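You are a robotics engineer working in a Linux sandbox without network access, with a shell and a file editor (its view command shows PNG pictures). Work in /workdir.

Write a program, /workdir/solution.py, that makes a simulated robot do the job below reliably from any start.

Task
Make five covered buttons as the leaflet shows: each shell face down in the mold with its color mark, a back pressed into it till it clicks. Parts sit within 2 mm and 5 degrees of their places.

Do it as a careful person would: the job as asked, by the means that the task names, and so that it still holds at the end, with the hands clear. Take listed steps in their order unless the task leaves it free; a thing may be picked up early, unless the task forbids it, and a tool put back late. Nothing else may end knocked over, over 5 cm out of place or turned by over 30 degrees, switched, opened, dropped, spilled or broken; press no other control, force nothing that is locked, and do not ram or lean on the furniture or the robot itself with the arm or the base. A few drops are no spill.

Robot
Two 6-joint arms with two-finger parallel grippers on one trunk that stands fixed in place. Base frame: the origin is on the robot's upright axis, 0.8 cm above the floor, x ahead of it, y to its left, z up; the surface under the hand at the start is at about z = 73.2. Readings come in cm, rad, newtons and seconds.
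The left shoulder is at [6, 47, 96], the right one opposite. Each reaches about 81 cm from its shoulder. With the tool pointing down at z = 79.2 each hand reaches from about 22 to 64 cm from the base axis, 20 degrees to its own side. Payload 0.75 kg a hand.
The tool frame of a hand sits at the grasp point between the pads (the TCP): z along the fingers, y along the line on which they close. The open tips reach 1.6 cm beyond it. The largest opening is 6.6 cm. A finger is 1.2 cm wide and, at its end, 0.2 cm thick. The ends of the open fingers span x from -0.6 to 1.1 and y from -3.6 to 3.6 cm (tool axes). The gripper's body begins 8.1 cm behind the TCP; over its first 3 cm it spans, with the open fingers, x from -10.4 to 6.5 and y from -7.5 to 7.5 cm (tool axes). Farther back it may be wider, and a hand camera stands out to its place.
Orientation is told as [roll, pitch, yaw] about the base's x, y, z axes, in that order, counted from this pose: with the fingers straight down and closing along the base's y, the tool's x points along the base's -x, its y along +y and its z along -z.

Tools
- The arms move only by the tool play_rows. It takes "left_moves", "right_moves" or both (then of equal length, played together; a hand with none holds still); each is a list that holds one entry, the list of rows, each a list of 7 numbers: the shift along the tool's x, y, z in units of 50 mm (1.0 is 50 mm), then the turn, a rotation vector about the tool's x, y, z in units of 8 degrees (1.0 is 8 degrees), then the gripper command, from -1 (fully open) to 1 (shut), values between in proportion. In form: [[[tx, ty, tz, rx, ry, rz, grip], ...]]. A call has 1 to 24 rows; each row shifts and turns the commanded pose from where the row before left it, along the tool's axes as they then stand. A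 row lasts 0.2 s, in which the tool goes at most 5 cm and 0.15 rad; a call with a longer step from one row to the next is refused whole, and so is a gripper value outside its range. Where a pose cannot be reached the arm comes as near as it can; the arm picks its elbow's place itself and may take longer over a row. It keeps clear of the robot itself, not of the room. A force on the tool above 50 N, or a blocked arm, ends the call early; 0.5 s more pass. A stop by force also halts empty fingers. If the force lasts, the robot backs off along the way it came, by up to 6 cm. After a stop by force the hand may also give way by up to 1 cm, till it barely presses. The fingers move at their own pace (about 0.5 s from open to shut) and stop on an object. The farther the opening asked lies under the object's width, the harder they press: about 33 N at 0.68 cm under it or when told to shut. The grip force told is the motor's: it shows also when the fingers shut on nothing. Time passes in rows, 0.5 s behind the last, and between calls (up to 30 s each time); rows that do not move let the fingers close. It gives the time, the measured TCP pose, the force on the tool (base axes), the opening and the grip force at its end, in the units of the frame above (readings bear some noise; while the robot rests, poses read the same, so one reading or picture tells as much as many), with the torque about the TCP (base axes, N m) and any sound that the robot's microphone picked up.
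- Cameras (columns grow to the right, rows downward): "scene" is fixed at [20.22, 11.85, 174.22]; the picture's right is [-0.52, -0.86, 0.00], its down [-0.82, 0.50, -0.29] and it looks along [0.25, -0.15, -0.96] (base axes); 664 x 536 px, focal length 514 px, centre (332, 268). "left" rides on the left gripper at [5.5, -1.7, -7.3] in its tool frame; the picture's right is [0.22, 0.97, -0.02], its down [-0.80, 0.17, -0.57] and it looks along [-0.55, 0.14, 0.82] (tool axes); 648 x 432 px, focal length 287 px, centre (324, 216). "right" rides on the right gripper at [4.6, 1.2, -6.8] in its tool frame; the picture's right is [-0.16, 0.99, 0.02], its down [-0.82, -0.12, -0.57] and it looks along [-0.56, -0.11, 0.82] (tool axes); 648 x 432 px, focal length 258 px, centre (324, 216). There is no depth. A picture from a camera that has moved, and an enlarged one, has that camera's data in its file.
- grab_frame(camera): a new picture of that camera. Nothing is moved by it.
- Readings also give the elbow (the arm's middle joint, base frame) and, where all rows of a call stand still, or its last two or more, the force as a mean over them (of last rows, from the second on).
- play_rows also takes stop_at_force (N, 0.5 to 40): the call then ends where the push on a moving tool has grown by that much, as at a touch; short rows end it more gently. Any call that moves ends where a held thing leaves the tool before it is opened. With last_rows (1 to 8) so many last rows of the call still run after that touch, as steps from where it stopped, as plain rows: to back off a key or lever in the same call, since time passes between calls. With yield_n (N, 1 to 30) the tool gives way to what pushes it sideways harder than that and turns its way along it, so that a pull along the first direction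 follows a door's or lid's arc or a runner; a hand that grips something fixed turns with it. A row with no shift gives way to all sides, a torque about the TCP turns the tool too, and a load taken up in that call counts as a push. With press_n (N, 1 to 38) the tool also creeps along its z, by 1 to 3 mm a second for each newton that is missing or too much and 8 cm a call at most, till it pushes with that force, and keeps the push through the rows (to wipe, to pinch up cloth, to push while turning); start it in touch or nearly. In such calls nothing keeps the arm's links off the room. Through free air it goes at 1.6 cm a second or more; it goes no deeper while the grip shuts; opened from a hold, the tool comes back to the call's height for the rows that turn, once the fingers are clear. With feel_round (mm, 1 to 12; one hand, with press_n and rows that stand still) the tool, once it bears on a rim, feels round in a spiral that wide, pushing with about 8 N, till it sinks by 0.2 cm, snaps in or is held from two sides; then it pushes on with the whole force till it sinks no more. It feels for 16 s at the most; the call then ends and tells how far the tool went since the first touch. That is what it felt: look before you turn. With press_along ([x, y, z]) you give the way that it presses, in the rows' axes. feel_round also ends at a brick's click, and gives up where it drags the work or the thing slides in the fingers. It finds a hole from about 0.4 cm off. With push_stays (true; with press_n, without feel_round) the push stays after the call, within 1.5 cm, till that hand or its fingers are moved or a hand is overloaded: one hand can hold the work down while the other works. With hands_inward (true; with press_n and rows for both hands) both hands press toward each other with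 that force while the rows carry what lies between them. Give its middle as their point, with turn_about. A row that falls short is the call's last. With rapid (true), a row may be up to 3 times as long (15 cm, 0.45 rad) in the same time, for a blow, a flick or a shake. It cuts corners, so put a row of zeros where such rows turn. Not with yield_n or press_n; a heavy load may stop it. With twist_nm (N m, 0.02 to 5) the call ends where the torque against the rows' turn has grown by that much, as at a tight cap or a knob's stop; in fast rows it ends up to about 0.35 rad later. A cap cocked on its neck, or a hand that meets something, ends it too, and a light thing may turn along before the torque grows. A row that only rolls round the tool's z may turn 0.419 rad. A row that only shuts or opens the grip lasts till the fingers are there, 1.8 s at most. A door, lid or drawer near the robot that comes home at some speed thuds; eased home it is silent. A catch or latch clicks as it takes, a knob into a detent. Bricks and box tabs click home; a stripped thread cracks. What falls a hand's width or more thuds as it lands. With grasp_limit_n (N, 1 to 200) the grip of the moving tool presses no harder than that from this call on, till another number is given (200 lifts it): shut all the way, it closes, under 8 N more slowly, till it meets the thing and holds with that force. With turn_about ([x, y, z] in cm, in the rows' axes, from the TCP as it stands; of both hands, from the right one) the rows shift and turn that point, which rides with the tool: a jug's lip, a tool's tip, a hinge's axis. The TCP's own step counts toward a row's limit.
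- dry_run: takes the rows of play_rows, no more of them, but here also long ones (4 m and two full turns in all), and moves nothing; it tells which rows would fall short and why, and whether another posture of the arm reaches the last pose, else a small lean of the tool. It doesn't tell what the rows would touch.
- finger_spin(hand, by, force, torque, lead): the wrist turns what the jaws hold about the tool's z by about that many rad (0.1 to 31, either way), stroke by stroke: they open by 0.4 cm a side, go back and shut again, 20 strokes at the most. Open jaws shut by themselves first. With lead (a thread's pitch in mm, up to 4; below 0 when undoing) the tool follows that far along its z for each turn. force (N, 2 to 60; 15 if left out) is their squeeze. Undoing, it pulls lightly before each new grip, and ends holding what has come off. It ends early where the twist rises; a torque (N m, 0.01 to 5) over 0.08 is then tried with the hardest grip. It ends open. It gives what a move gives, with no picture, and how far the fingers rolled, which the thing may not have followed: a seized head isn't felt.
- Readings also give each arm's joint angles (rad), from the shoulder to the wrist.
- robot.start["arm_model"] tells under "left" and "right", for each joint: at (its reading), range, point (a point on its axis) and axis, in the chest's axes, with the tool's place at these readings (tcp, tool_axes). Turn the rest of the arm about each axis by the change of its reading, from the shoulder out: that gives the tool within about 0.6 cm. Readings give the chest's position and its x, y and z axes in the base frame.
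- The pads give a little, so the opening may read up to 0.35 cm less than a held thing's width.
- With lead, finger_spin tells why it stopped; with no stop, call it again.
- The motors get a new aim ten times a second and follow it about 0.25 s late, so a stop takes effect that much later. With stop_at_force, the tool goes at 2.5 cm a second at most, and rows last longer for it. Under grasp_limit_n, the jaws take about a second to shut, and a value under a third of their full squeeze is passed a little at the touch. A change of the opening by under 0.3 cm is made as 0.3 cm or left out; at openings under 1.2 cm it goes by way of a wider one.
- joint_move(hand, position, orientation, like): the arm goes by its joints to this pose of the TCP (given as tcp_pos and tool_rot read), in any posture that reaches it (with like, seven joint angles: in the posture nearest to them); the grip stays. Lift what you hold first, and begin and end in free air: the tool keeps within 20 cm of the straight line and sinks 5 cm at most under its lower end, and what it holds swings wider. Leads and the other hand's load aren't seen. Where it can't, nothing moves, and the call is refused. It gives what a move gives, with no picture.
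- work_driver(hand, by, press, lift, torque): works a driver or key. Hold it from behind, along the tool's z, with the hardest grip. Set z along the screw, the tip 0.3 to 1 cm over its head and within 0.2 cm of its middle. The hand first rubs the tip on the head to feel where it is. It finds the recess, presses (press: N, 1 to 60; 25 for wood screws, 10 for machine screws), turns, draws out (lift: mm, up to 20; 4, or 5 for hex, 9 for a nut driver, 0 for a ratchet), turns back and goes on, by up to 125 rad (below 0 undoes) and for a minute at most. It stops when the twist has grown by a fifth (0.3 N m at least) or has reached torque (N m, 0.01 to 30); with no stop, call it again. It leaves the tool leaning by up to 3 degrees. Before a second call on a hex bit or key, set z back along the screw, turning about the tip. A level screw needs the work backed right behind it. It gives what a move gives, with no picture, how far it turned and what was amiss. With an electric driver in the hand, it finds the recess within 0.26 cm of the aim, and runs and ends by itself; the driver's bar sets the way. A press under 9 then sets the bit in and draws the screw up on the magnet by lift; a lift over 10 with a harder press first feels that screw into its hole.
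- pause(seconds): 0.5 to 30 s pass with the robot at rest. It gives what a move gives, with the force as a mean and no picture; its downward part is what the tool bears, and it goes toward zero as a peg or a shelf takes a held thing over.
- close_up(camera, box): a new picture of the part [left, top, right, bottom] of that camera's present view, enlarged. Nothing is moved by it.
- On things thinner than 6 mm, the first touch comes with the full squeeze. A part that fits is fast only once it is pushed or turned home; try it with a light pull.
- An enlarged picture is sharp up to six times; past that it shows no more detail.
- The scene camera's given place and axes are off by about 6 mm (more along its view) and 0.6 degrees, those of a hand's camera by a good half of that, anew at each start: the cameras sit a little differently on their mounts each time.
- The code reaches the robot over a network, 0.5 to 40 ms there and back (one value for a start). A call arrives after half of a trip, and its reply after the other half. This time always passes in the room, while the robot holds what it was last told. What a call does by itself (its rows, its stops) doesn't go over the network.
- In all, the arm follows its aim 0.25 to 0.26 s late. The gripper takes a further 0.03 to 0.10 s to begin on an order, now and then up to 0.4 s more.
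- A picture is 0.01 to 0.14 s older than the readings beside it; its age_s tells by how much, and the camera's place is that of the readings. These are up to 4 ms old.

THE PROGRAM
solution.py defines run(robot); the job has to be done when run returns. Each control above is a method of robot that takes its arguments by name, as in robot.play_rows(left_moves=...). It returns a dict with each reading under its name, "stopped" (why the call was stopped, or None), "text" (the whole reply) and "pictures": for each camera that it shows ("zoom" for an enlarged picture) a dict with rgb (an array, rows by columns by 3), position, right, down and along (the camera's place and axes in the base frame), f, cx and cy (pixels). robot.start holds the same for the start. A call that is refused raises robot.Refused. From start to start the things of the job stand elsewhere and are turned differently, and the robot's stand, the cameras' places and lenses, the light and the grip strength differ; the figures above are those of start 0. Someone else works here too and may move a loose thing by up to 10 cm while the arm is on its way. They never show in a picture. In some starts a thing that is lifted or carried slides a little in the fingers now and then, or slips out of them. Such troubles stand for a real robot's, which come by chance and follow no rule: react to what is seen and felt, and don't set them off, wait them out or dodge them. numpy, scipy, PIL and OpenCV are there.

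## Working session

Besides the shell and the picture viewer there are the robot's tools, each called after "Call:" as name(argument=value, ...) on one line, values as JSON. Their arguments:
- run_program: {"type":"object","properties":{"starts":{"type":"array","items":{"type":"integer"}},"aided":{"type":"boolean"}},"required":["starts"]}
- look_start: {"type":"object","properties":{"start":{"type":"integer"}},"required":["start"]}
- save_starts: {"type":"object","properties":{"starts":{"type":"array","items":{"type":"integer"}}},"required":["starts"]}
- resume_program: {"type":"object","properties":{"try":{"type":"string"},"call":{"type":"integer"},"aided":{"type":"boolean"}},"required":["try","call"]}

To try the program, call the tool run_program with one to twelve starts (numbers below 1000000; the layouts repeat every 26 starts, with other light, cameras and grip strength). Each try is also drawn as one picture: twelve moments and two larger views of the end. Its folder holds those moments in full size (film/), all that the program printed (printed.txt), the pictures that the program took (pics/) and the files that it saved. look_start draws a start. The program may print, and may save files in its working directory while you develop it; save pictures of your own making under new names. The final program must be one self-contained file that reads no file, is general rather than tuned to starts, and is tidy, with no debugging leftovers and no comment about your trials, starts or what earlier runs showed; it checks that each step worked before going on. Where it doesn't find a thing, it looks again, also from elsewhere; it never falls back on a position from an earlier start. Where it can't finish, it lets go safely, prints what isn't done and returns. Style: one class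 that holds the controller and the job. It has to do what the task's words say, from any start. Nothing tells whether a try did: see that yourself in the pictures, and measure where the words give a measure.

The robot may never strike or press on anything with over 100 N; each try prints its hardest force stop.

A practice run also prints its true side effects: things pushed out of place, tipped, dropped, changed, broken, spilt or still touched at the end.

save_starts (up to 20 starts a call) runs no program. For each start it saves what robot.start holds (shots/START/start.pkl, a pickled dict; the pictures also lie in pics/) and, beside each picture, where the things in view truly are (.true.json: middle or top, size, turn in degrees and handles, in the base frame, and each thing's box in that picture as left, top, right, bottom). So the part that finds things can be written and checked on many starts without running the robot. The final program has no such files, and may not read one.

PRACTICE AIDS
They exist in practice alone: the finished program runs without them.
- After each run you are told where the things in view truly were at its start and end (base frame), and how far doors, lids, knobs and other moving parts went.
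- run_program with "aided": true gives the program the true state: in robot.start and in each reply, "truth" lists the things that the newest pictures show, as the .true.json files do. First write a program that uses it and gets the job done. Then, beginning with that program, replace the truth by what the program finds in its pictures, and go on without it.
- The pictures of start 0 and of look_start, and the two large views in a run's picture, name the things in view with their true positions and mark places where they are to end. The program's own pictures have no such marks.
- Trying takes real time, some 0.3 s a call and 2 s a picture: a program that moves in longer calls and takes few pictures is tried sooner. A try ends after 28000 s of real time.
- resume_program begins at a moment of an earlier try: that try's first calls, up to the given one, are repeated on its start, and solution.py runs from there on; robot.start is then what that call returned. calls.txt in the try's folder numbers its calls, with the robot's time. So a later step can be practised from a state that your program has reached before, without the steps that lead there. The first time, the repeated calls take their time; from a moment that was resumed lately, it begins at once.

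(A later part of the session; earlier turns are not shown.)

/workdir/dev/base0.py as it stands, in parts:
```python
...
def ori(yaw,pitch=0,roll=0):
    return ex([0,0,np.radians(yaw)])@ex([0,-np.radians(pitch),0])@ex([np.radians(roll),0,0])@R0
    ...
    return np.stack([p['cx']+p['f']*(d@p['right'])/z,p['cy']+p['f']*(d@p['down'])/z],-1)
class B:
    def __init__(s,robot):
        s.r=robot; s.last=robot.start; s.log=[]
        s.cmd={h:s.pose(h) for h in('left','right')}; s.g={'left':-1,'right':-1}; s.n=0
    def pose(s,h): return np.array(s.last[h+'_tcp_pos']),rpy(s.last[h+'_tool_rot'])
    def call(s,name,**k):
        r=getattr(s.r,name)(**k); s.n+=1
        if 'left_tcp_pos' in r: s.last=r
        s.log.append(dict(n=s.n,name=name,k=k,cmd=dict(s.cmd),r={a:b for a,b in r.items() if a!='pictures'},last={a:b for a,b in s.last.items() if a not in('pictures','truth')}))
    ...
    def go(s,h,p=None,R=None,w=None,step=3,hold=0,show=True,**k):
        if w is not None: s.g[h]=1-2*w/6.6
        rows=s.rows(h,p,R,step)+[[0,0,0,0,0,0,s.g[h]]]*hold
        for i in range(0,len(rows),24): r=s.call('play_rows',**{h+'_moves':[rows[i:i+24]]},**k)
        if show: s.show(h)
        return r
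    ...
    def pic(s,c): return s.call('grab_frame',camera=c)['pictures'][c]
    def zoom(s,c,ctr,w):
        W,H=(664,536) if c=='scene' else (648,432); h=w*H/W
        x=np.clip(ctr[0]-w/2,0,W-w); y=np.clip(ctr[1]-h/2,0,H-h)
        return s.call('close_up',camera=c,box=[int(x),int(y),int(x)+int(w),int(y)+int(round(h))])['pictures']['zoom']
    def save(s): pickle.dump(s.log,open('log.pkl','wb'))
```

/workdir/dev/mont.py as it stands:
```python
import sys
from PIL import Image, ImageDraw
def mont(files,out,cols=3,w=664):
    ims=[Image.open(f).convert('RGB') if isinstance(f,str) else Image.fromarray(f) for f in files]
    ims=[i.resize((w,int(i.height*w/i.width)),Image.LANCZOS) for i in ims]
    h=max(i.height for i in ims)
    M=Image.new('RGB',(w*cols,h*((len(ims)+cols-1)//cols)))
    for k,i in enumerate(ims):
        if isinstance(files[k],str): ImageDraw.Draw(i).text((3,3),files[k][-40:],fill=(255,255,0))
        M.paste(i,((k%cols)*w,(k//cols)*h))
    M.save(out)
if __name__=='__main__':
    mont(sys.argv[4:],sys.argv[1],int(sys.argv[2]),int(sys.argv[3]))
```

View /workdir/v/a.png

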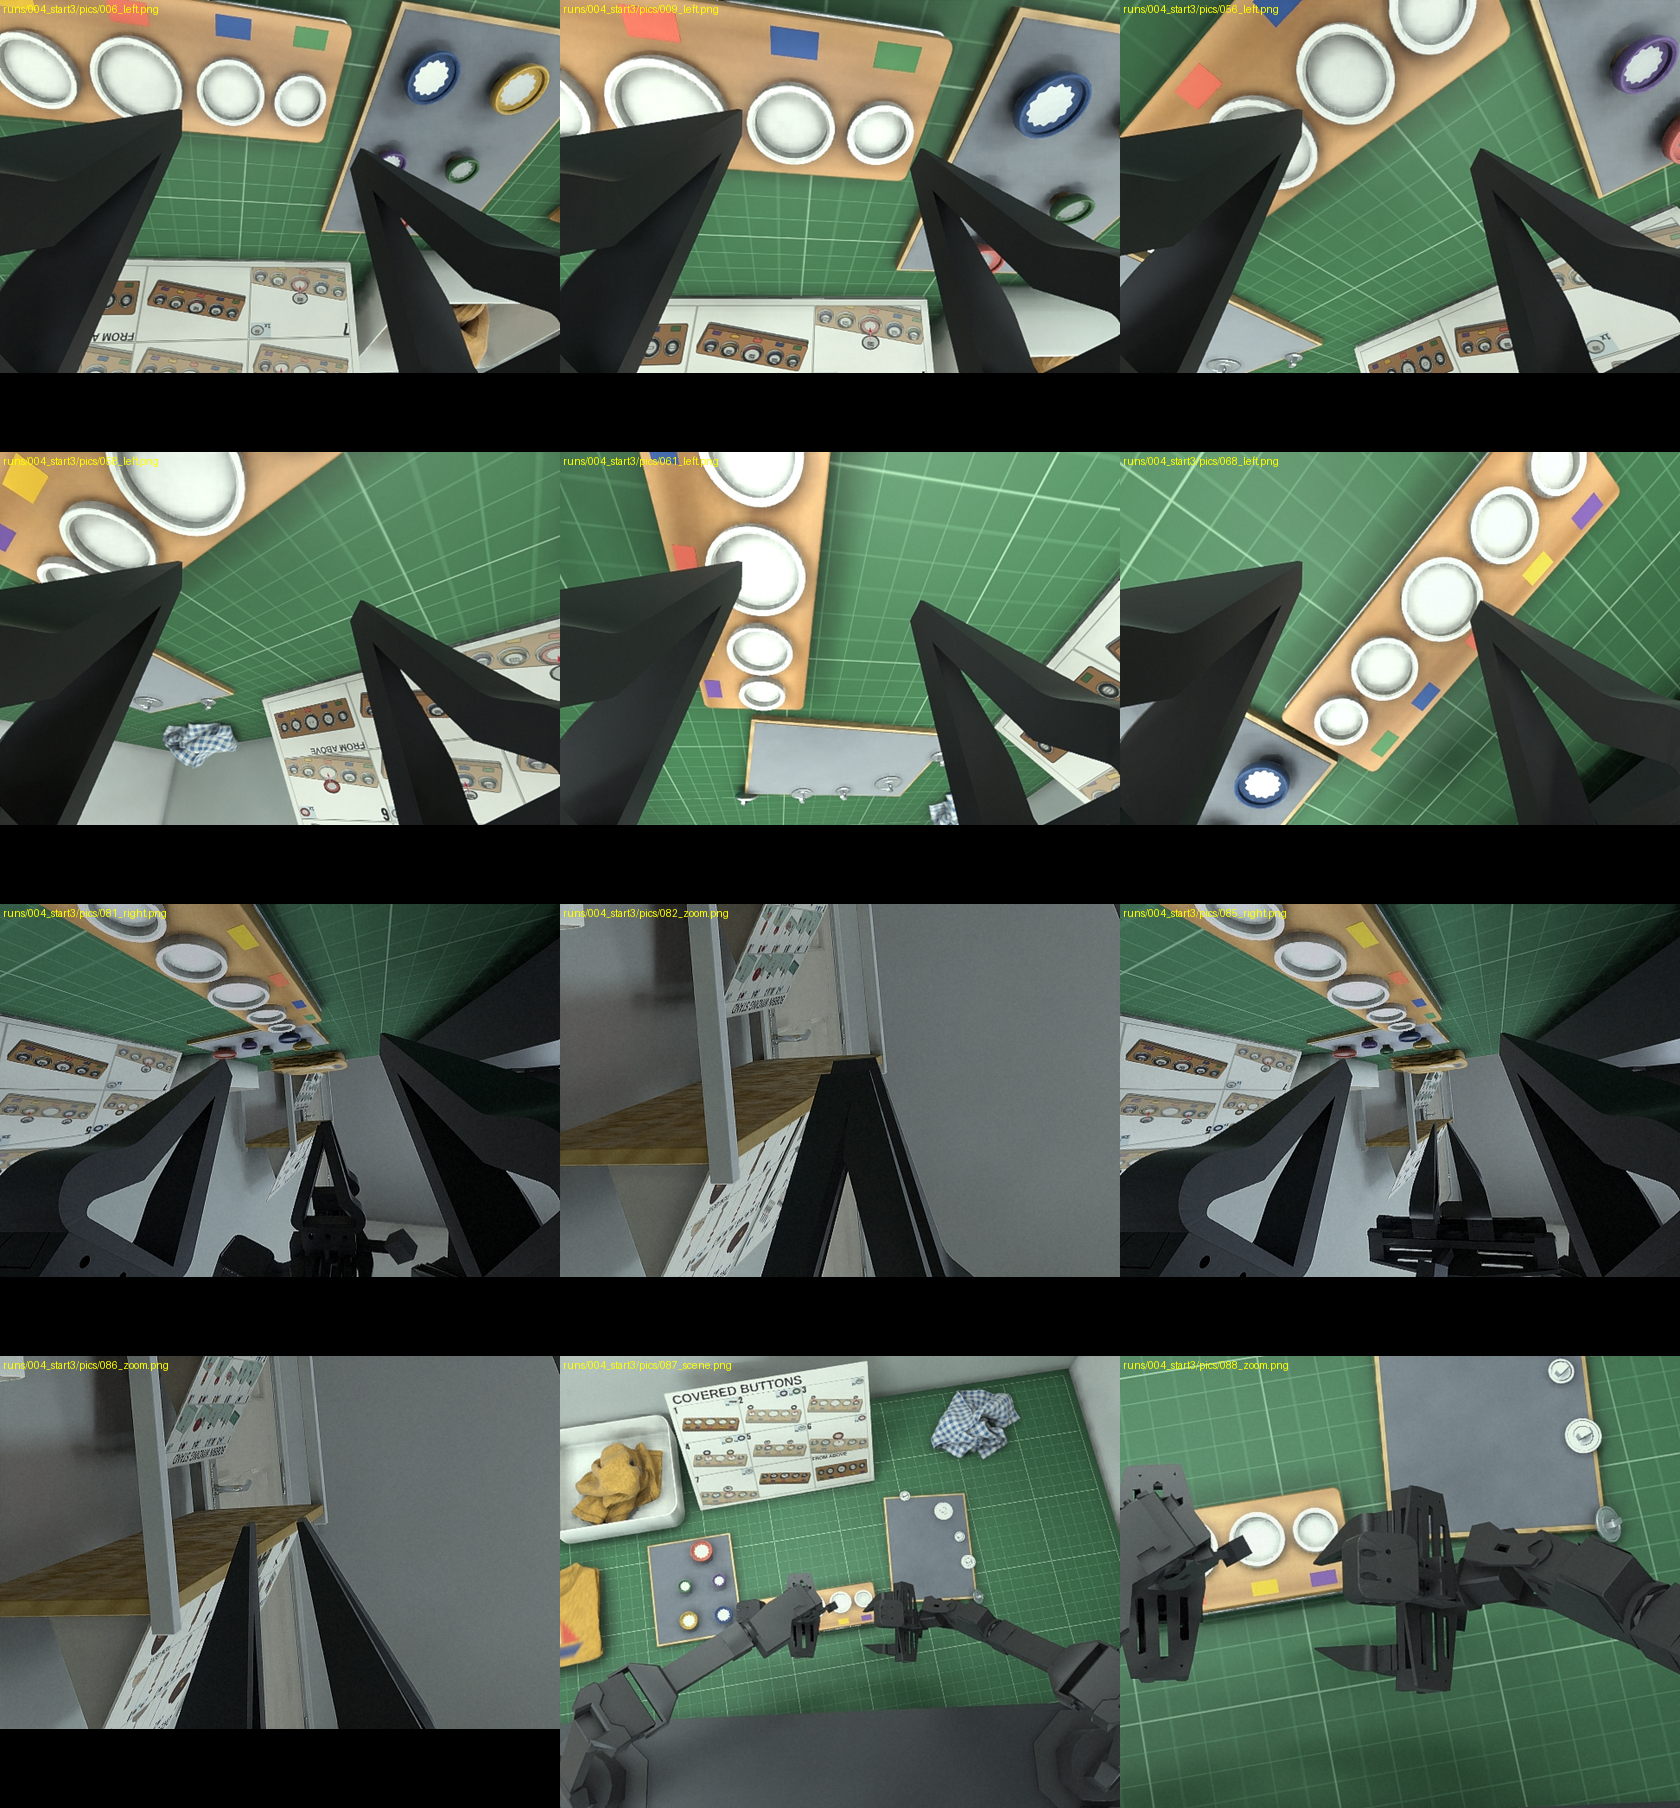

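```bash
cd /workdir; cat > dev/u.py <<'E'
import numpy as np, json, pickle, cv2, glob, sys
from PIL import Image
sys.path.insert(0,'/workdir/dev'); sys.path.insert(0,'/workdir')
from mont import mont
np.set_printoptions(precision=2,suppress=True,linewidth=170)
def load(f):
    f=f.replace('.png','')
    p={k:(np.array(v) if isinstance(v,list) else v) for k,v in json.load(open(f+'.json')).items()}
    p['rgb']=np.array(Image.open(f+'.png').convert('RGB')); return p
def proj(p,X):
    d=np.array(X)-p['position']; z=d@p['along']
    return np.stack([p['cx']+p['f']*(d@p['right'])/z,p['cy']+p['f']*(d@p['down'])/z],-1)
def truth(s): return json.load(open(f'/workdir/shots/{s}/pics/000_scene.true.json'))['things']
def ortho(p,z,x0=20,x1=85,y0=-55,y1=50,res=.1):
    X,Y=np.meshgrid(np.arange(x1,x0,-res),np.arange(y1,y0,-res),indexing='ij')
    uv=proj(p,np.stack([X,Y,0*X+z],-1)).astype(np.float32)-.5
    return cv2.remap(p['rgb'],uv[...,0],uv[...,1],cv2.INTER_CUBIC)
E
python3 - <<'E'
import sys; sys.path.insert(0,'dev')
from u import *
ims=[]
for s in range(32):
    p=load(f'shots/{s}/pics/000_scene'); z=truth(s)[0]['foot_top_z'][0]
    o=ortho(p,z); 
    if s>=10 and s<26: ims.append(ortho(p,z,20,100,-55,55))
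    g=o.astype(np.float32); m=(g[...,1]>g[...,0]*1.1)&(g[...,1]>50); m=cv2.erode(cv2.morphologyEx(m.astype(np.uint8),cv2.MORPH_CLOSE,np.ones((7,7))),np.ones((13,13)))
    L=g.mean(2); L=(L-cv2.GaussianBlur(L,(0,0),3))*m
    N=4096;F=np.abs(np.fft.rfft2(L,(N,N))); fy=np.fft.fftfreq(N,.1)[:,None]; fx=np.fft.rfftfreq(N,.1)[None]
    r=np.hypot(fx,fy); F[(r<.25)|(r>.75)]=0; out=[]
    for k in range(2):
        i,j=np.unravel_index(F.argmax(),F.shape); out+= [1/r[i,j],np.degrees(np.arctan2(fy[i,0],fx[0,j]))]
        F[np.abs(fx*fx[0,j]+fy*fy[i,0])>.7*r*r[i,j]]=0
    print(s,z,np.array(out),end=' | ' if s%2==0 else '\n')
mont(ims,'v/a.png',4,480)
p=load('runs/004_start3/pics/078_left'); Image.fromarray(ortho(p,73.1,20,60,-20,35,.06)).save('v/b.png')
E
```

```text
0 73.2 [  2.53  76.05   2.52 -13.87] | 1 74.1 [  2.52 -79.38   2.49   9.81]
2 74.5 [  1.34 -83.04   1.41   6.71] | 3 73.1 [ 2.54 82.87  2.54 -7.13]
4 74.6 [  1.51  76.32   2.52 -13.52] | 5 73.9 [  1.34  75.19   2.59 -14.65]
6 74.8 [ 2.54 -2.84  2.53 87.17] | 7 73.2 [ 2.53 -2.47  2.53 87.17]
8 74.9 [  2.54 -77.09   2.54  13.26] | 9 74.1 [  2.54   6.42   2.53 -83.62]
10 74.3 [ 2.48 -1.74  2.53 87.53] | 11 75.0 [ 2.53 85.03  2.53 -5.32]
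12 73.8 [  2.53   2.47   2.54 -87.51] | 13 73.9 [ 1.34 81.55  2.57 -7.93]
14 74.4 [ 2.54 82.87  2.54 -6.42] | 15 73.5 [ 2.52 -4.24  2.52 85.76]
16 74.9 [  2.52   3.53   2.52 -86.47] | 17 73.2 [ 2.52 85.76  2.52 -4.59]
18 75.0 [  1.34 -75.65   2.56  14.12] | 19 73.3 [ 2.51 -8.83  2.52 81.52]
20 74.3 [  1.34 -84.2    2.55   6.06] | 21 74.9 [ 2.52 81.52  2.52 -8.13]
22 73.4 [ 2.53 88.23  2.56 -2.51] | 23 73.1 [ 1.33 89.63  2.56 -0.36]
24 74.0 [ 2.53 -6.03  2.55 83.94] | 25 74.7 [  2.46 -11.45   2.46  80.31]
26 73.2 [  1.34  76.56   1.33 -12.41] | 27 74.1 [  2.51 -80.13   2.52   9.93]
28 74.5 [  1.34 -83.06   2.57   6.86] | 29 73.1 [ 2.54 -7.48  2.52 82.22]
30 74.6 [  2.44 -13.46   2.49  76.64] | 31 73.9 [  2.55 -14.04   2.57  76.22]
```

View /workdir/v/a.png

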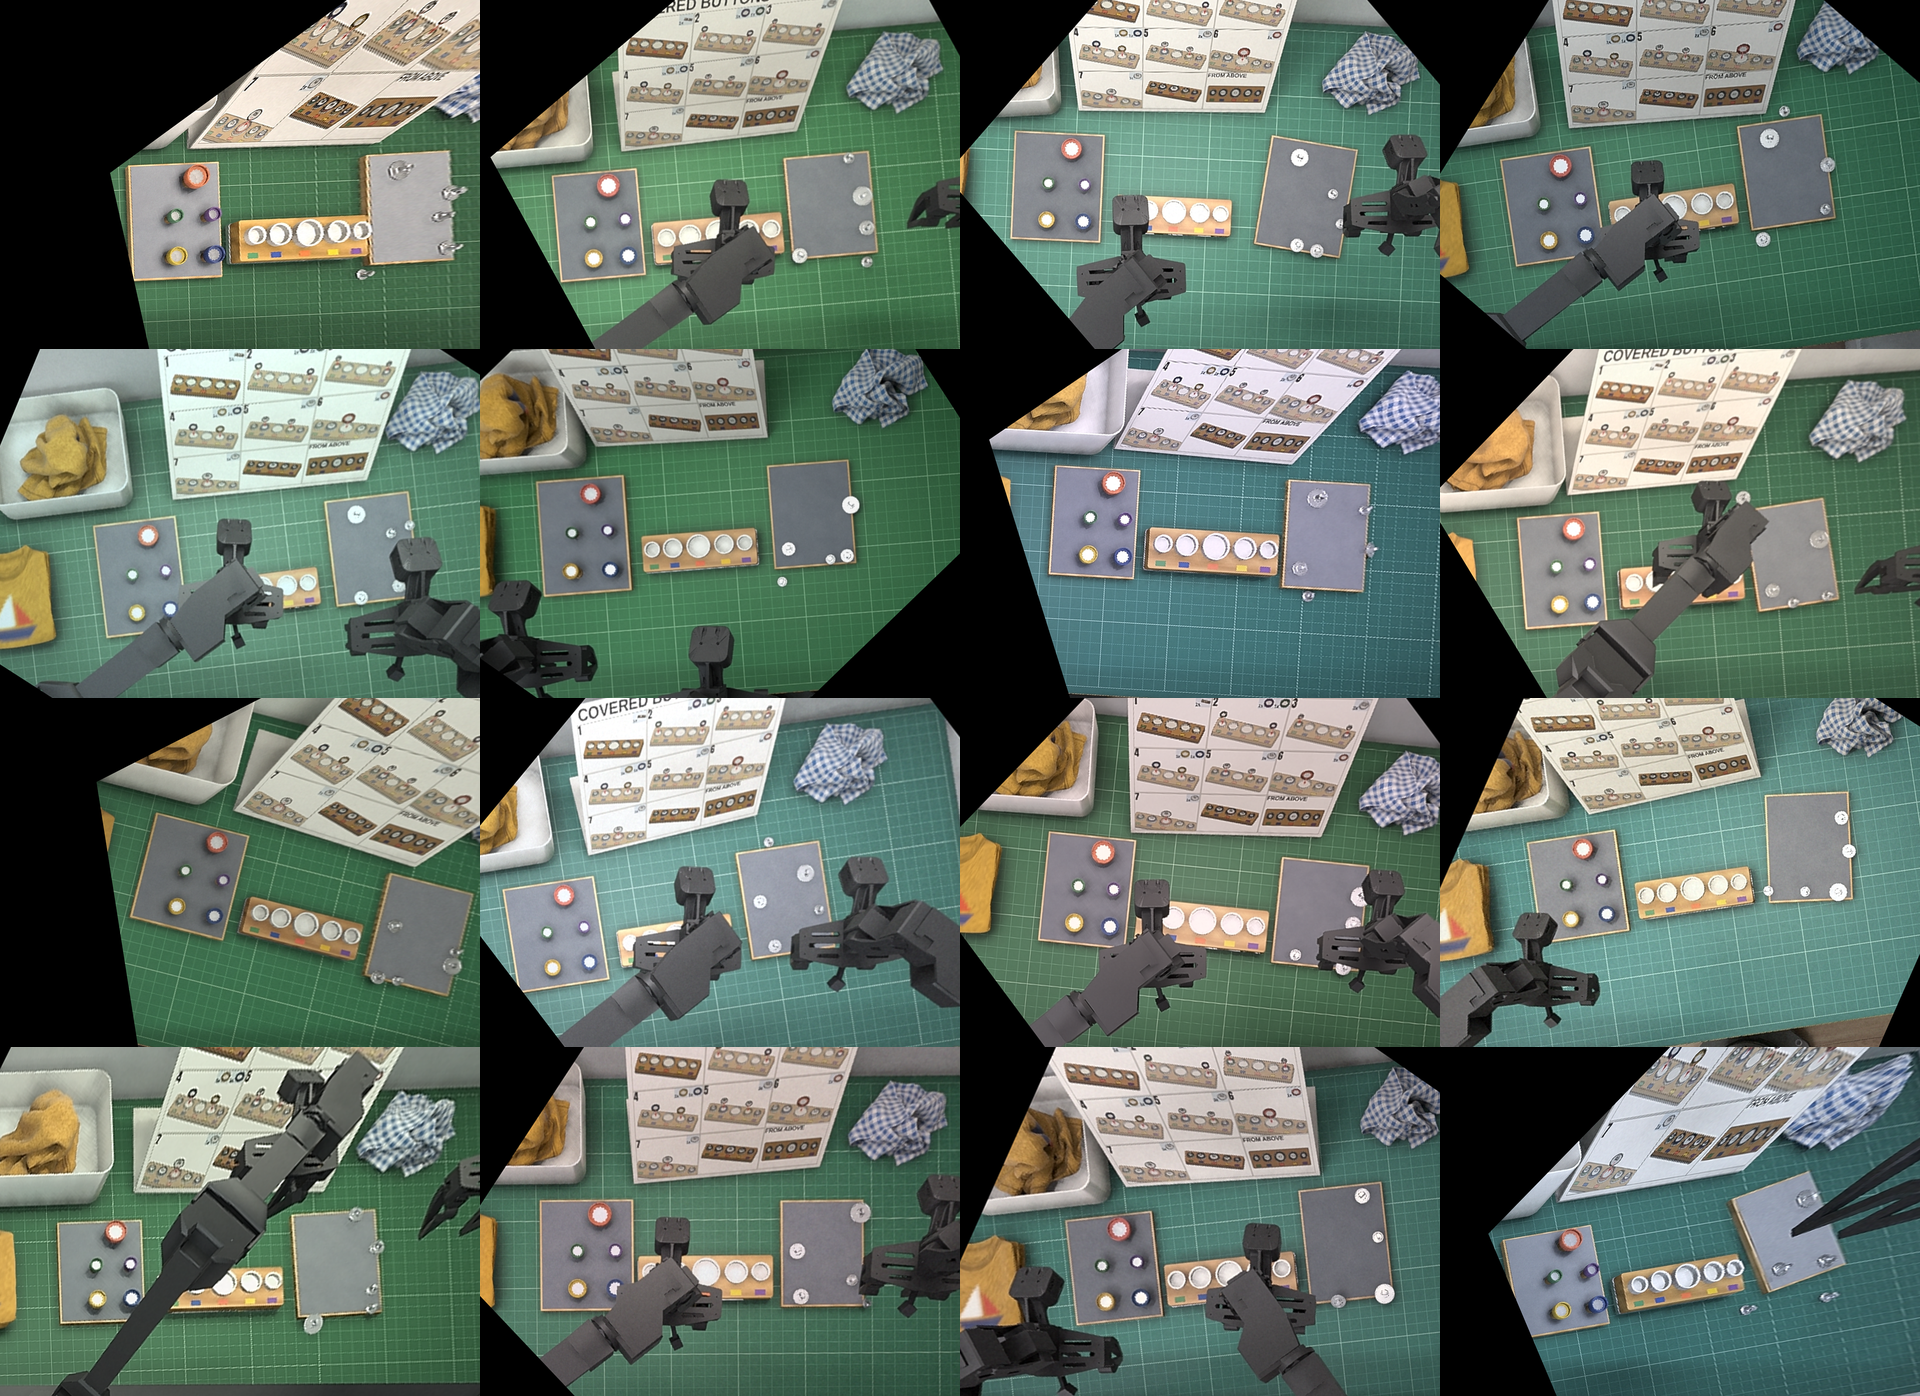

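View /workdir/v/b.png

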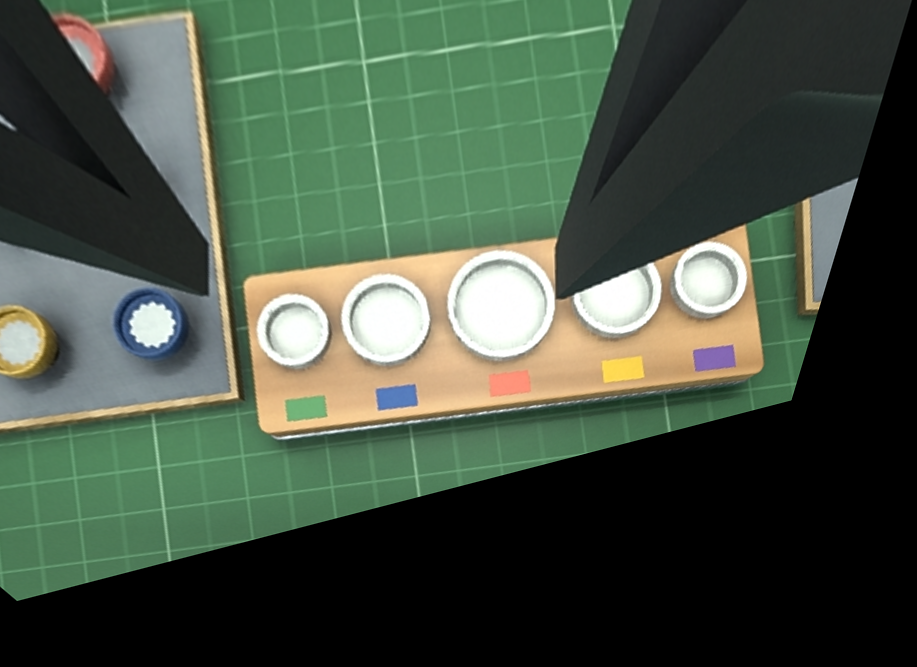

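```bash
cd /workdir; cat > dev/grid.py <<'E'
from u import *
from scipy.spatial.transform import Rotation as Rot
from scipy import ndimage as ndi
from scipy.optimize import least_squares
def rv(R): return Rot.from_matrix(R).as_rotvec()
def ex(v): return Rot.from_rotvec(v).as_matrix()
def camR(p):
    U,_,V=np.linalg.svd(np.stack([p['right'],p['down'],p['along']],1)); return U@V
def ridges(p,sig=1.4):
    g=p['rgb'].astype(np.float32); b=cv2.GaussianBlur(g,(0,0),2)
    m=(b[...,1]>b[...,0]*1.08+2)&(b[...,1]>b[...,2]*.8)&(b[...,1]>45)
    m=cv2.erode(m.astype(np.uint8),np.ones((7,7)))>0; m[:5]=m[-5:]=False; m[:,:5]=m[:,-5:]=False
    L=np.log(g.mean(2)+10)
    D=lambda a,c: ndi.gaussian_filter(L,sig,order=(a,c))[m]
    gx,gy,xx,xy,yy=D(0,1),D(1,0),D(0,2),D(1,1),D(2,0)
    h=np.hypot((xx-yy)/2,xy); lam=(xx+yy)/2-h; l2=lam+2*h
    a=.5*np.arctan2(-2*xy,yy-xx); nx,ny=np.cos(a),np.sin(a)
    t=-(gx*nx+gy*ny)/np.minimum(lam,-1e-9)
    k=(lam<-.008)&(np.abs(l2)<-.4*lam)&(np.abs(t*nx)<.55)&(np.abs(t*ny)<.55)
    v,u=np.nonzero(m)
    ray=np.stack([(u+.5+t*nx-p['cx'])/p['f'],(v+.5+t*ny-p['cy'])/p['f'],0*u+1],1)[k]
    return ray,np.stack([-ny,nx,0*nx],1)[k],-lam[k]
def orient(p,yaw=None):
    ray,tan,st=ridges(p); R=camR(p)
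    n=np.cross(ray,tan); n/=np.linalg.norm(n,axis=1)[:,None]
    ok=(ray@R[2])/np.linalg.norm(ray,axis=1)<-.3; ray,n,st=ray[ok],n[ok],st[ok]
    if yaw is None:
        w=n@R.T; yaw=np.angle(np.exp(4j*np.arctan2(w[:,1],w[:,0])).sum())/4
    G=ex([0,0,-yaw])@R
    for c in (.2,.15,.1,.06,.04,.04):
        w=n@G.T; ax=(np.abs(w[:,1])<np.abs(w[:,0])).astype(int); e=np.eye(3)[ax]
        r=(w*e).sum(1); J=np.cross(w,e); W=np.minimum(st,.04)/(1+(r/c)**2)**2
        G=ex(-np.linalg.solve(J.T@(J*W[:,None]),J.T@(W*r)))@G
    ok=np.abs(r)<.15; ray,ax,st=ray[ok],ax[ok],st[ok]; i=np.arange(len(ax))
    for it in range(6):
        d=ray@G.T; u=d[i,1-ax]/-d[:,2]; ang=np.arctan(u)+ax*4
        hist=ndi.gaussian_filter1d(np.histogram(ang,8000,(-2,6))[0].astype(float),4)
        pk=np.nonzero((hist==ndi.maximum_filter1d(hist,31))&(hist>1.2))[0]*.001-2+.0005
        lab=np.abs(ang[:,None]-pk).argmin(1); r=ang-pk[lab]
        g=np.zeros_like(d); g[i,1-ax]=-d[:,2]; g[:,2]=d[i,1-ax]; q=(g**2).sum(1); J=np.cross(d,g/q[:,None])
        W=np.minimum(st,.04)*q/(1+(r/(.006 if it<3 else .002))**2)**2
        S=np.bincount(lab,W); A=np.c_[J,ang]; M=np.stack([np.bincount(lab,W*A[:,k])/S for k in range(4)],1); A=A-M[lab]
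        H=A[:,:3].T@(A[:,:3]*W[:,None]); G=ex(-np.linalg.solve(H,A[:,:3].T@(W*A[:,3])))@G
    rms=np.sqrt((W*A[:,3]**2).sum()/W.sum())
    fam=(M[:,3]>2).astype(int)
    return G,dict(fam=1-fam,u=np.tan(M[:,3]-4*fam),w=S,st=np.bincount(lab,W*st)/S,rms=rms*p['f'],n=len(ax),sd=np.degrees(np.sqrt(np.diag(np.linalg.inv(H))*W.mean())*rms))
E
python3 - <<'E'
import sys,time; sys.path.insert(0,'dev')
from grid import *
yaw=np.radians(7.6)
for f in sorted(glob.glob('runs/004_start3/pics/*.png')):
    if 'zoom' in f and '088' not in f: continue
    p=load(f); t=time.time(); G,i=orient(p,yaw)
    print(f[-14:],np.degrees(rv(ex([0,0,yaw])@G@camR(p).T)),i['n'],round(i['rms'],2),i['sd'],round(time.time()-t,2))
    if '088' in f or '087' in f:
        c=ex([0,0,-yaw])@p['position']
        for a in (0,1): k=i['fam']==a; x=c[a]+i['u'][k]*(c[2]-73.1); print(np.diff(x),(i['st'][k]*1000).astype(int))
E
```

```text
s/000_left.png [ 0.65 -1.02  0.47] 5452 0.1 [0.01 0.01 0.  ] 0.06
/000_right.png [ 1.25 -2.59 -1.06] 8385 0.1 [0. 0. 0.] 0.06
/000_scene.png [-11.99  -1.34   0.4 ] 10535 0.45 [0.03 0.01 0.01] 0.07
s/006_left.png [ 0.65 -0.9   0.29] 3131 0.11 [0.   0.01 0.  ] 0.04
s/009_left.png [ 0.6  -0.84  0.22] 2615 0.11 [0.   0.01 0.  ] 0.04
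s/018_left.png [ 0.62 -0.84  0.2 ] 2553 0.11 [0.   0.01 0.  ] 0.03
s/027_left.png [ 0.6  -0.85  0.19] 2734 0.12 [0.   0.01 0.  ] 0.03
s/036_left.png [ 0.63 -0.84  0.19] 2748 0.1 [0. 0. 0.] 0.04
s/045_left.png [ 0.61 -0.84  0.21] 2720 0.11 [0. 0. 0.] 0.04
s/054_left.png [ 0.63 -0.86  0.16] 3252 0.1 [0. 0. 0.] 0.04
s/056_left.png [ 0.79 -0.97  0.37] 5365 0.1 [0. 0. 0.] 0.04
s/058_left.png [ 0.81 -0.64  0.04] 5240 0.08 [0. 0. 0.] 0.04
s/061_left.png [ 0.68 -1.19  0.5 ] 6697 0.08 [0. 0. 0.] 0.04
s/063_left.png [ 0.42 -0.95  0.1 ] 6100 0.08 [0. 0. 0.] 0.04
s/066_left.png [ 0.31 -1.09  0.15] 5662 0.09 [0. 0. 0.] 0.04
s/068_left.png [ 0.36 -0.96 -0.06] 6857 0.07 [0. 0. 0.] 0.04
s/071_left.png [ 0.55 -0.66  0.31] 3013 0.09 [0. 0. 0.] 0.04
s/073_left.png [ 0.89 -0.82  0.55] 3745 0.11 [0.   0.01 0.  ] 0.04
s/075_left.png [ 0.67 -0.98  0.17] 5280 0.1 [0. 0. 0.] 0.04
s/078_left.png [ 0.55 -1.04  0.23] 5469 0.12 [0. 0. 0.] 0.04
/081_right.png [-2.59 -0.92 -1.77] 3025 0.12 [0.01 0.   0.01] 0.04
/085_right.png [-2.42 -0.85 -1.72] 3079 0.11 [0.01 0.   0.  ] 0.04
/087_scene.png [-11.58  -1.33   0.42] 10060 0.43 [0.03 0.01 0.01] 0.06
[ 2.57  7.43  4.74  5.15  3.43  5.18  2.56  9.73  3.84 30.33] [28 18 63 29 27 41 61 23 50 48 42]
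[9.74 3.19 6.31 6.23 6.09 5.98 5.94 2.9  2.89 5.74 8.46 2.74 5.48 2.69 2.69 2.66 2.63 5.21 2.6  2.56 2.5  7.55 4.91 2.45 2.39 4.79 4.68 4.63 4.61] [69 24 26 67 18 26 51 25 21 25 67 21 23 59 19 15 14 16 58 18 23 19 62 22 18 24 51 24 17 61]
s/088_zoom.png [-0.36  0.06  0.45] 10095 0.3 [0.01 0.02 0.  ] 0.07
[ 2.55  2.53  2.54  2.53  2.56  2.52  5.07 10.16  2.53  5.08] [ 43  30  35  31 103  42  40  43  30  25  36]
[5.07 2.52 2.55 2.55 2.53 7.63 2.52 2.53 2.55 2.51 2.56 2.53 2.54 2.54 2.53] [ 80  41  25  40  16 101  23  37  20  86  21  24  13  25  22  84]
```

```bash
cd /workdir; sed -i 's/^class B:/_f=open("log.txt","w")\ndef print(*a):\n    _f.write(" ".join(map(str,a))+"\\n"); _f.flush()\nclass B:/' dev/base0.py; cat dev/base0.py > solution.py; cat >> solution.py <<'E'
def run(robot):
    b=B(robot)
    T=lambda i: np.array(b.last['truth'][i]['centre'])
    def look(h,X,w):
        p=b.pic(h)
        for x in X: b.zoom(h,proj(p,x),w)
    b.go('left',[33,24,84],ori(0,50)); b.go('left',[34.5,24,75.8])
    look('left',[T(2),T(5),T(3)],200)
    b.go('left',[33,24,84]); b.go('left',[31,12,84]); b.go('left',[T(0)[0]-9,13,76]); look('left',[T(0)+[0,9,0]],300)
    b.go('left',[31,12,86],ori(0)); b.go('left',T(0)+[0,8,6]); look('left',[T(0)+[0,8.5,1.4]],300)
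    b.go('left',T(0)+[0,2,7]); look('left',[T(0)+[1,0,1.4]],240)
    b.go('left',T(0)+[0,2,12]);
    for i in (2,5,3):
        b.go('left',T(i)+[0,0,7]); b.go('left',T(i)+[0,0,3.5]); look('left',[T(i)],220); b.go('left',T(i)+[0,0,7])
    b.go('left',[30,40,100],ori(-45))
    for w in (6.6,3,1.2,0):
        b.go('left',w=w,hold=3); p,R=b.pose('left'); look('left',[p+R[:,2]*1.4],max(108,w*45))
    for i in (7,10,8):
        b.go('right',T(i)+[0,0,8],ori(0)); b.go('right',T(i)+[0,0,3.5]); look('right',[T(i)],200);b.go('right',T(i)+[0,0,4],ori(70)); look('right',[T(i)],200); b.go('right',T(i)+[0,0,8])
    for yaw in (26,116):
        d=np.array([np.cos(np.radians(yaw)),np.sin(np.radians(yaw)),0])
        b.go('right',T(7)-4*d+[0,0,8],ori(yaw,50)); b.go('right',T(7)-4*d+[0,0,.5]); look('right',[T(7)],130); b.go('right',T(7)-4*d+[0,0,8])
    b.go('right',[30,-45,100],ori(45))
    look('scene',[T(0),T(0)+[0,8,0],T(0)-[0,8,0]],170)
    b.save()
E
cat >> dev/grid.py <<'E'
def locate(p,yaw,ztab,origin=None):
    G,i=orient(p,yaw); ray,tan,st=ridges(p); Z=ex([0,0,yaw])
    d=ray@G.T; w=np.cross(ray,tan)@G.T; w/=np.linalg.norm(w,axis=1)[:,None]
    fam=(np.abs(w[:,0])<np.abs(w[:,1])).astype(int); k=np.arange(len(fam))
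    ok=(np.abs(w[k,1-fam])<.15)&(d[:,2]/np.linalg.norm(d,axis=1)<-.2); ray,fam,d,st=ray[ok],fam[ok],d[ok],st[ok]; k=np.arange(len(fam))
    u=d[k,fam]/-d[:,2]; c=Z.T@p['position']; hs=c[2]-ztab+np.arange(-2,2,.01); hs=hs[hs>.6*(c[2]-ztab)]
    S=np.stack([np.exp(2j*np.pi*hs[:,None]*u[fam==a][::3]/2.54).sum(1) for a in (0,1)],1); j=np.abs(S).sum(1).argmax()
    x=np.r_[-np.angle(S[j])/2/np.pi*2.54,hs[j]]
    for it in range(6):
        d=ray@G.T; u=d[k,fam]/-d[:,2]; L=np.round((x[fam]+u*x[2])/2.54)*2.54-x[fam]
        n=np.zeros_like(d); n[k,fam]=x[2]; n[:,2]=L; s=p['f']/np.linalg.norm((n@G)[:,:2],axis=1)
        r=(n*d).sum(1)*s; J=np.zeros((len(r),6)); J[:,:3]=np.cross(d,n); J[k,3+fam]=-d[:,2]; J[:,5]=d[k,fam]; J*=s[:,None]
        W=np.minimum(st,.04)/(1+(r/(2 if it<2 else .6))**2)**2
        dx=-np.linalg.solve(J.T@(J*W[:,None]),J.T@(W*r)); G=ex(dx[:3])@G; x+=dx[3:]
    if origin is not None:
        x[:2]+=origin; x[:2]+=np.round((c[:2]-x[:2])/2.54)*2.54
    q=dict(p); R=Z@G; q.update(position=Z@x+[0,0,ztab],right=R[:,0],down=R[:,1],along=R[:,2],rms=np.sqrt((W*r*r).sum()/W.sum()),inl=(np.abs(r)<.7).mean(),raw=c[:2]-x[:2])
    return q
E
sed -i 's/b\[...,0\]\*1.08+2/b[...,0]*1.15+2/' dev/grid.py
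```

```text
(no output)
```

Call:
run_program(starts=[3], aided=true)

```text
start 3: the program ran to its end; ended at 70 s after 86 calls; force stops 0; side effects: none; picture: runs/005_start3/film.png
truly, at the start (base frame, cm): mold block middle [44.3, 3.9, 74.6], turned -82.0 degrees; button shell middle [46.4, 32.6, 75.3], turned -82.0 degrees; button shell middle [39.7, 24.2, 75.3], turned -82.0 degrees; button shell middle [54.3, 29.1, 75.3], turned -82.0 degrees; button shell middle [38.7, 31.6, 75.3], turned -82.0 degrees; button shell middle [47.4, 25.2, 75.3], turned -82.0 degrees; small button back middle [66.2, -17.0, 74.7], turned -67.0 degrees; medium button back middle [49.9, -30.1, 74.7], turned 116.0 degrees; large button back middle [62.2, -25.6, 74.7], turned -38.0 degrees; medium button back middle [41.9, -31.8, 74.5], turned 123.0 degrees; small button back middle [55.9, -28.7, 74.7], turned 131.0 degrees; backs board middle [53.9, -21.8, 73.6], turned -89.0 degrees; shell board middle [46.3, 30.9, 73.9], turned -82.0 degrees
truly, at the end (base frame, cm): mold block middle [44.3, 3.9, 74.6], turned -82.0 degrees; button shell middle [46.4, 32.6, 75.3], turned -82.0 degrees; button shell middle [39.7, 24.2, 75.3], turned -82.0 degrees; button shell middle [54.3, 29.1, 75.3], turned -82.0 degrees; button shell middle [38.7, 31.6, 75.3], turned -82.0 degrees; button shell middle [47.4, 25.2, 75.3], turned -82.0 degrees; small button back middle [66.3, -16.9, 74.7], turned -67.0 degrees; medium button back middle [50.0, -30.0, 74.7], turned 116.0 degrees; large button back middle [62.3, -25.5, 74.7], turned -38.0 degrees; medium button back middle [41.9, -31.8, 74.5], turned 120.0 degrees; small button back middle [56.0, -28.7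, 74.7], turned 132.0 degrees; folded yellow t-shirt middle [41.0, 59.5, 76.2], turned -81.0 degrees; folded yellow t-shirt middle [41.9, 60.0, 74.1], turned -84.0 degrees; backs board middle [54.0, -21.7, 73.6], turned -89.0 degrees
```

```bash
cd /workdir; cat > dev/loc5.py <<'E'
from grid import *
yaw=np.radians(7.6); d=sys.argv[1]
org=locate(load(d+'/pics/000_scene'),yaw,73.1)['raw']%2.54; print(org); P={}
for f in sorted(glob.glob(d+'/pics/*.png')):
    p=load(f)
    if 'zoom' in f: p.update({k:q[k] for k in('position','right','down','along')}); P[f[-12:-9]]=p; continue
    try: q=locate(p,yaw,73.1,org)
    except Exception as e: q=dict(p,rms=0,inl=0)
    P[f.split('/')[-1][:3]]=q
    print(f[-14:],np.degrees(rv(camR(q)@camR(p).T)),q['position']-p['position'],round(q['rms'],2),round(q['inl'],2))
pickle.dump(P,open(d+'/P.pkl','wb'))
E
python3 dev/loc5.py runs/005_start3; python3 dev/mont.py v/a.png 4 480 runs/005_start3/pics/*zoom.png
```

```text
[0.67 1.7 ]
s/000_left.png [ 0.61 -1.02  0.48] [ 0.54  0.83 -0.17] 0.13 0.98
/000_right.png [ 1.25 -2.61 -1.06] [ 0.44 -0.45 -0.42] 0.14 0.97
/000_scene.png [-11.43  -1.59   0.4 ] [-0.   0.   1.9] 0.46 0.2
s/003_left.png [ 0.23  0.44 -0.28] [ 0.25  1.24 -0.01] 0.17 0.96
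s/011_left.png [ 0.13  0.17 -0.5 ] [ 0.31  1.12 -0.17] 0.14 0.95
s/015_left.png [ 0.66 -0.88  0.18] [ 0.51  1.09 -0.09] 0.14 0.96
s/019_left.png [ 0.63 -0.94  0.26] [ 0.62  1.06 -0.19] 0.14 0.96
s/024_left.png [ 0.73 -0.64  0.19] [0.6  1.07 0.11] 0.17 0.95
s/030_left.png [ 0.75 -0.87  0.46] [0.65 1.01 0.01] 0.2 0.91
s/036_left.png [ 0.37 -0.15 -0.05] [0.57 1.08 0.2 ] 0.16 0.93
s/042_left.png [0.68 0.06 0.38] [ 0.68 -1.15  0.03] 0.15 0.94
s/045_left.png [0.71 0.02 0.38] [ 0.68 -1.17  0.04] 0.14 0.95
s/048_left.png [0.68 0.04 0.38] [ 0.68 -1.15  0.03] 0.12 0.96
s/051_left.png [0.67 0.02 0.38] [ 0.68 -1.14  0.02] 0.13 0.97
/056_right.png [ 0.05 -2.58 -0.48] [ 0.62 -0.79 -0.29] 0.16 0.93
/059_right.png [-0.02 -2.77 -0.72] [ 0.66 -1.15 -0.1 ] 0.17 0.92
/065_right.png [ 0.03 -2.75 -0.66] [ 0.63 -0.77 -0.22] 0.17 0.95
/069_right.png [-0.08 -2.79 -0.76] [ 0.64 -1.1  -0.11] 0.16 0.92
/074_right.png [ 0.05 -3.05 -1.09] [ 0.77 -0.81 -0.06] 0.16 0.96
/078_right.png [-0.11 -2.78 -1.45] [ 0.42  1.27 -0.23] 0.15 0.92
/084_right.png [-1.    3.47  0.32] [-0.77 -1.32 -0.37] 0.17 0.79
/090_right.png [-2.83 -0.64 -1.55] [ 0.27  0.97 -0.36] 0.21 0.83
/094_scene.png [-9.96 -0.76  0.27] [-0.79  0.91 -1.74] 0.42 0.23
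```

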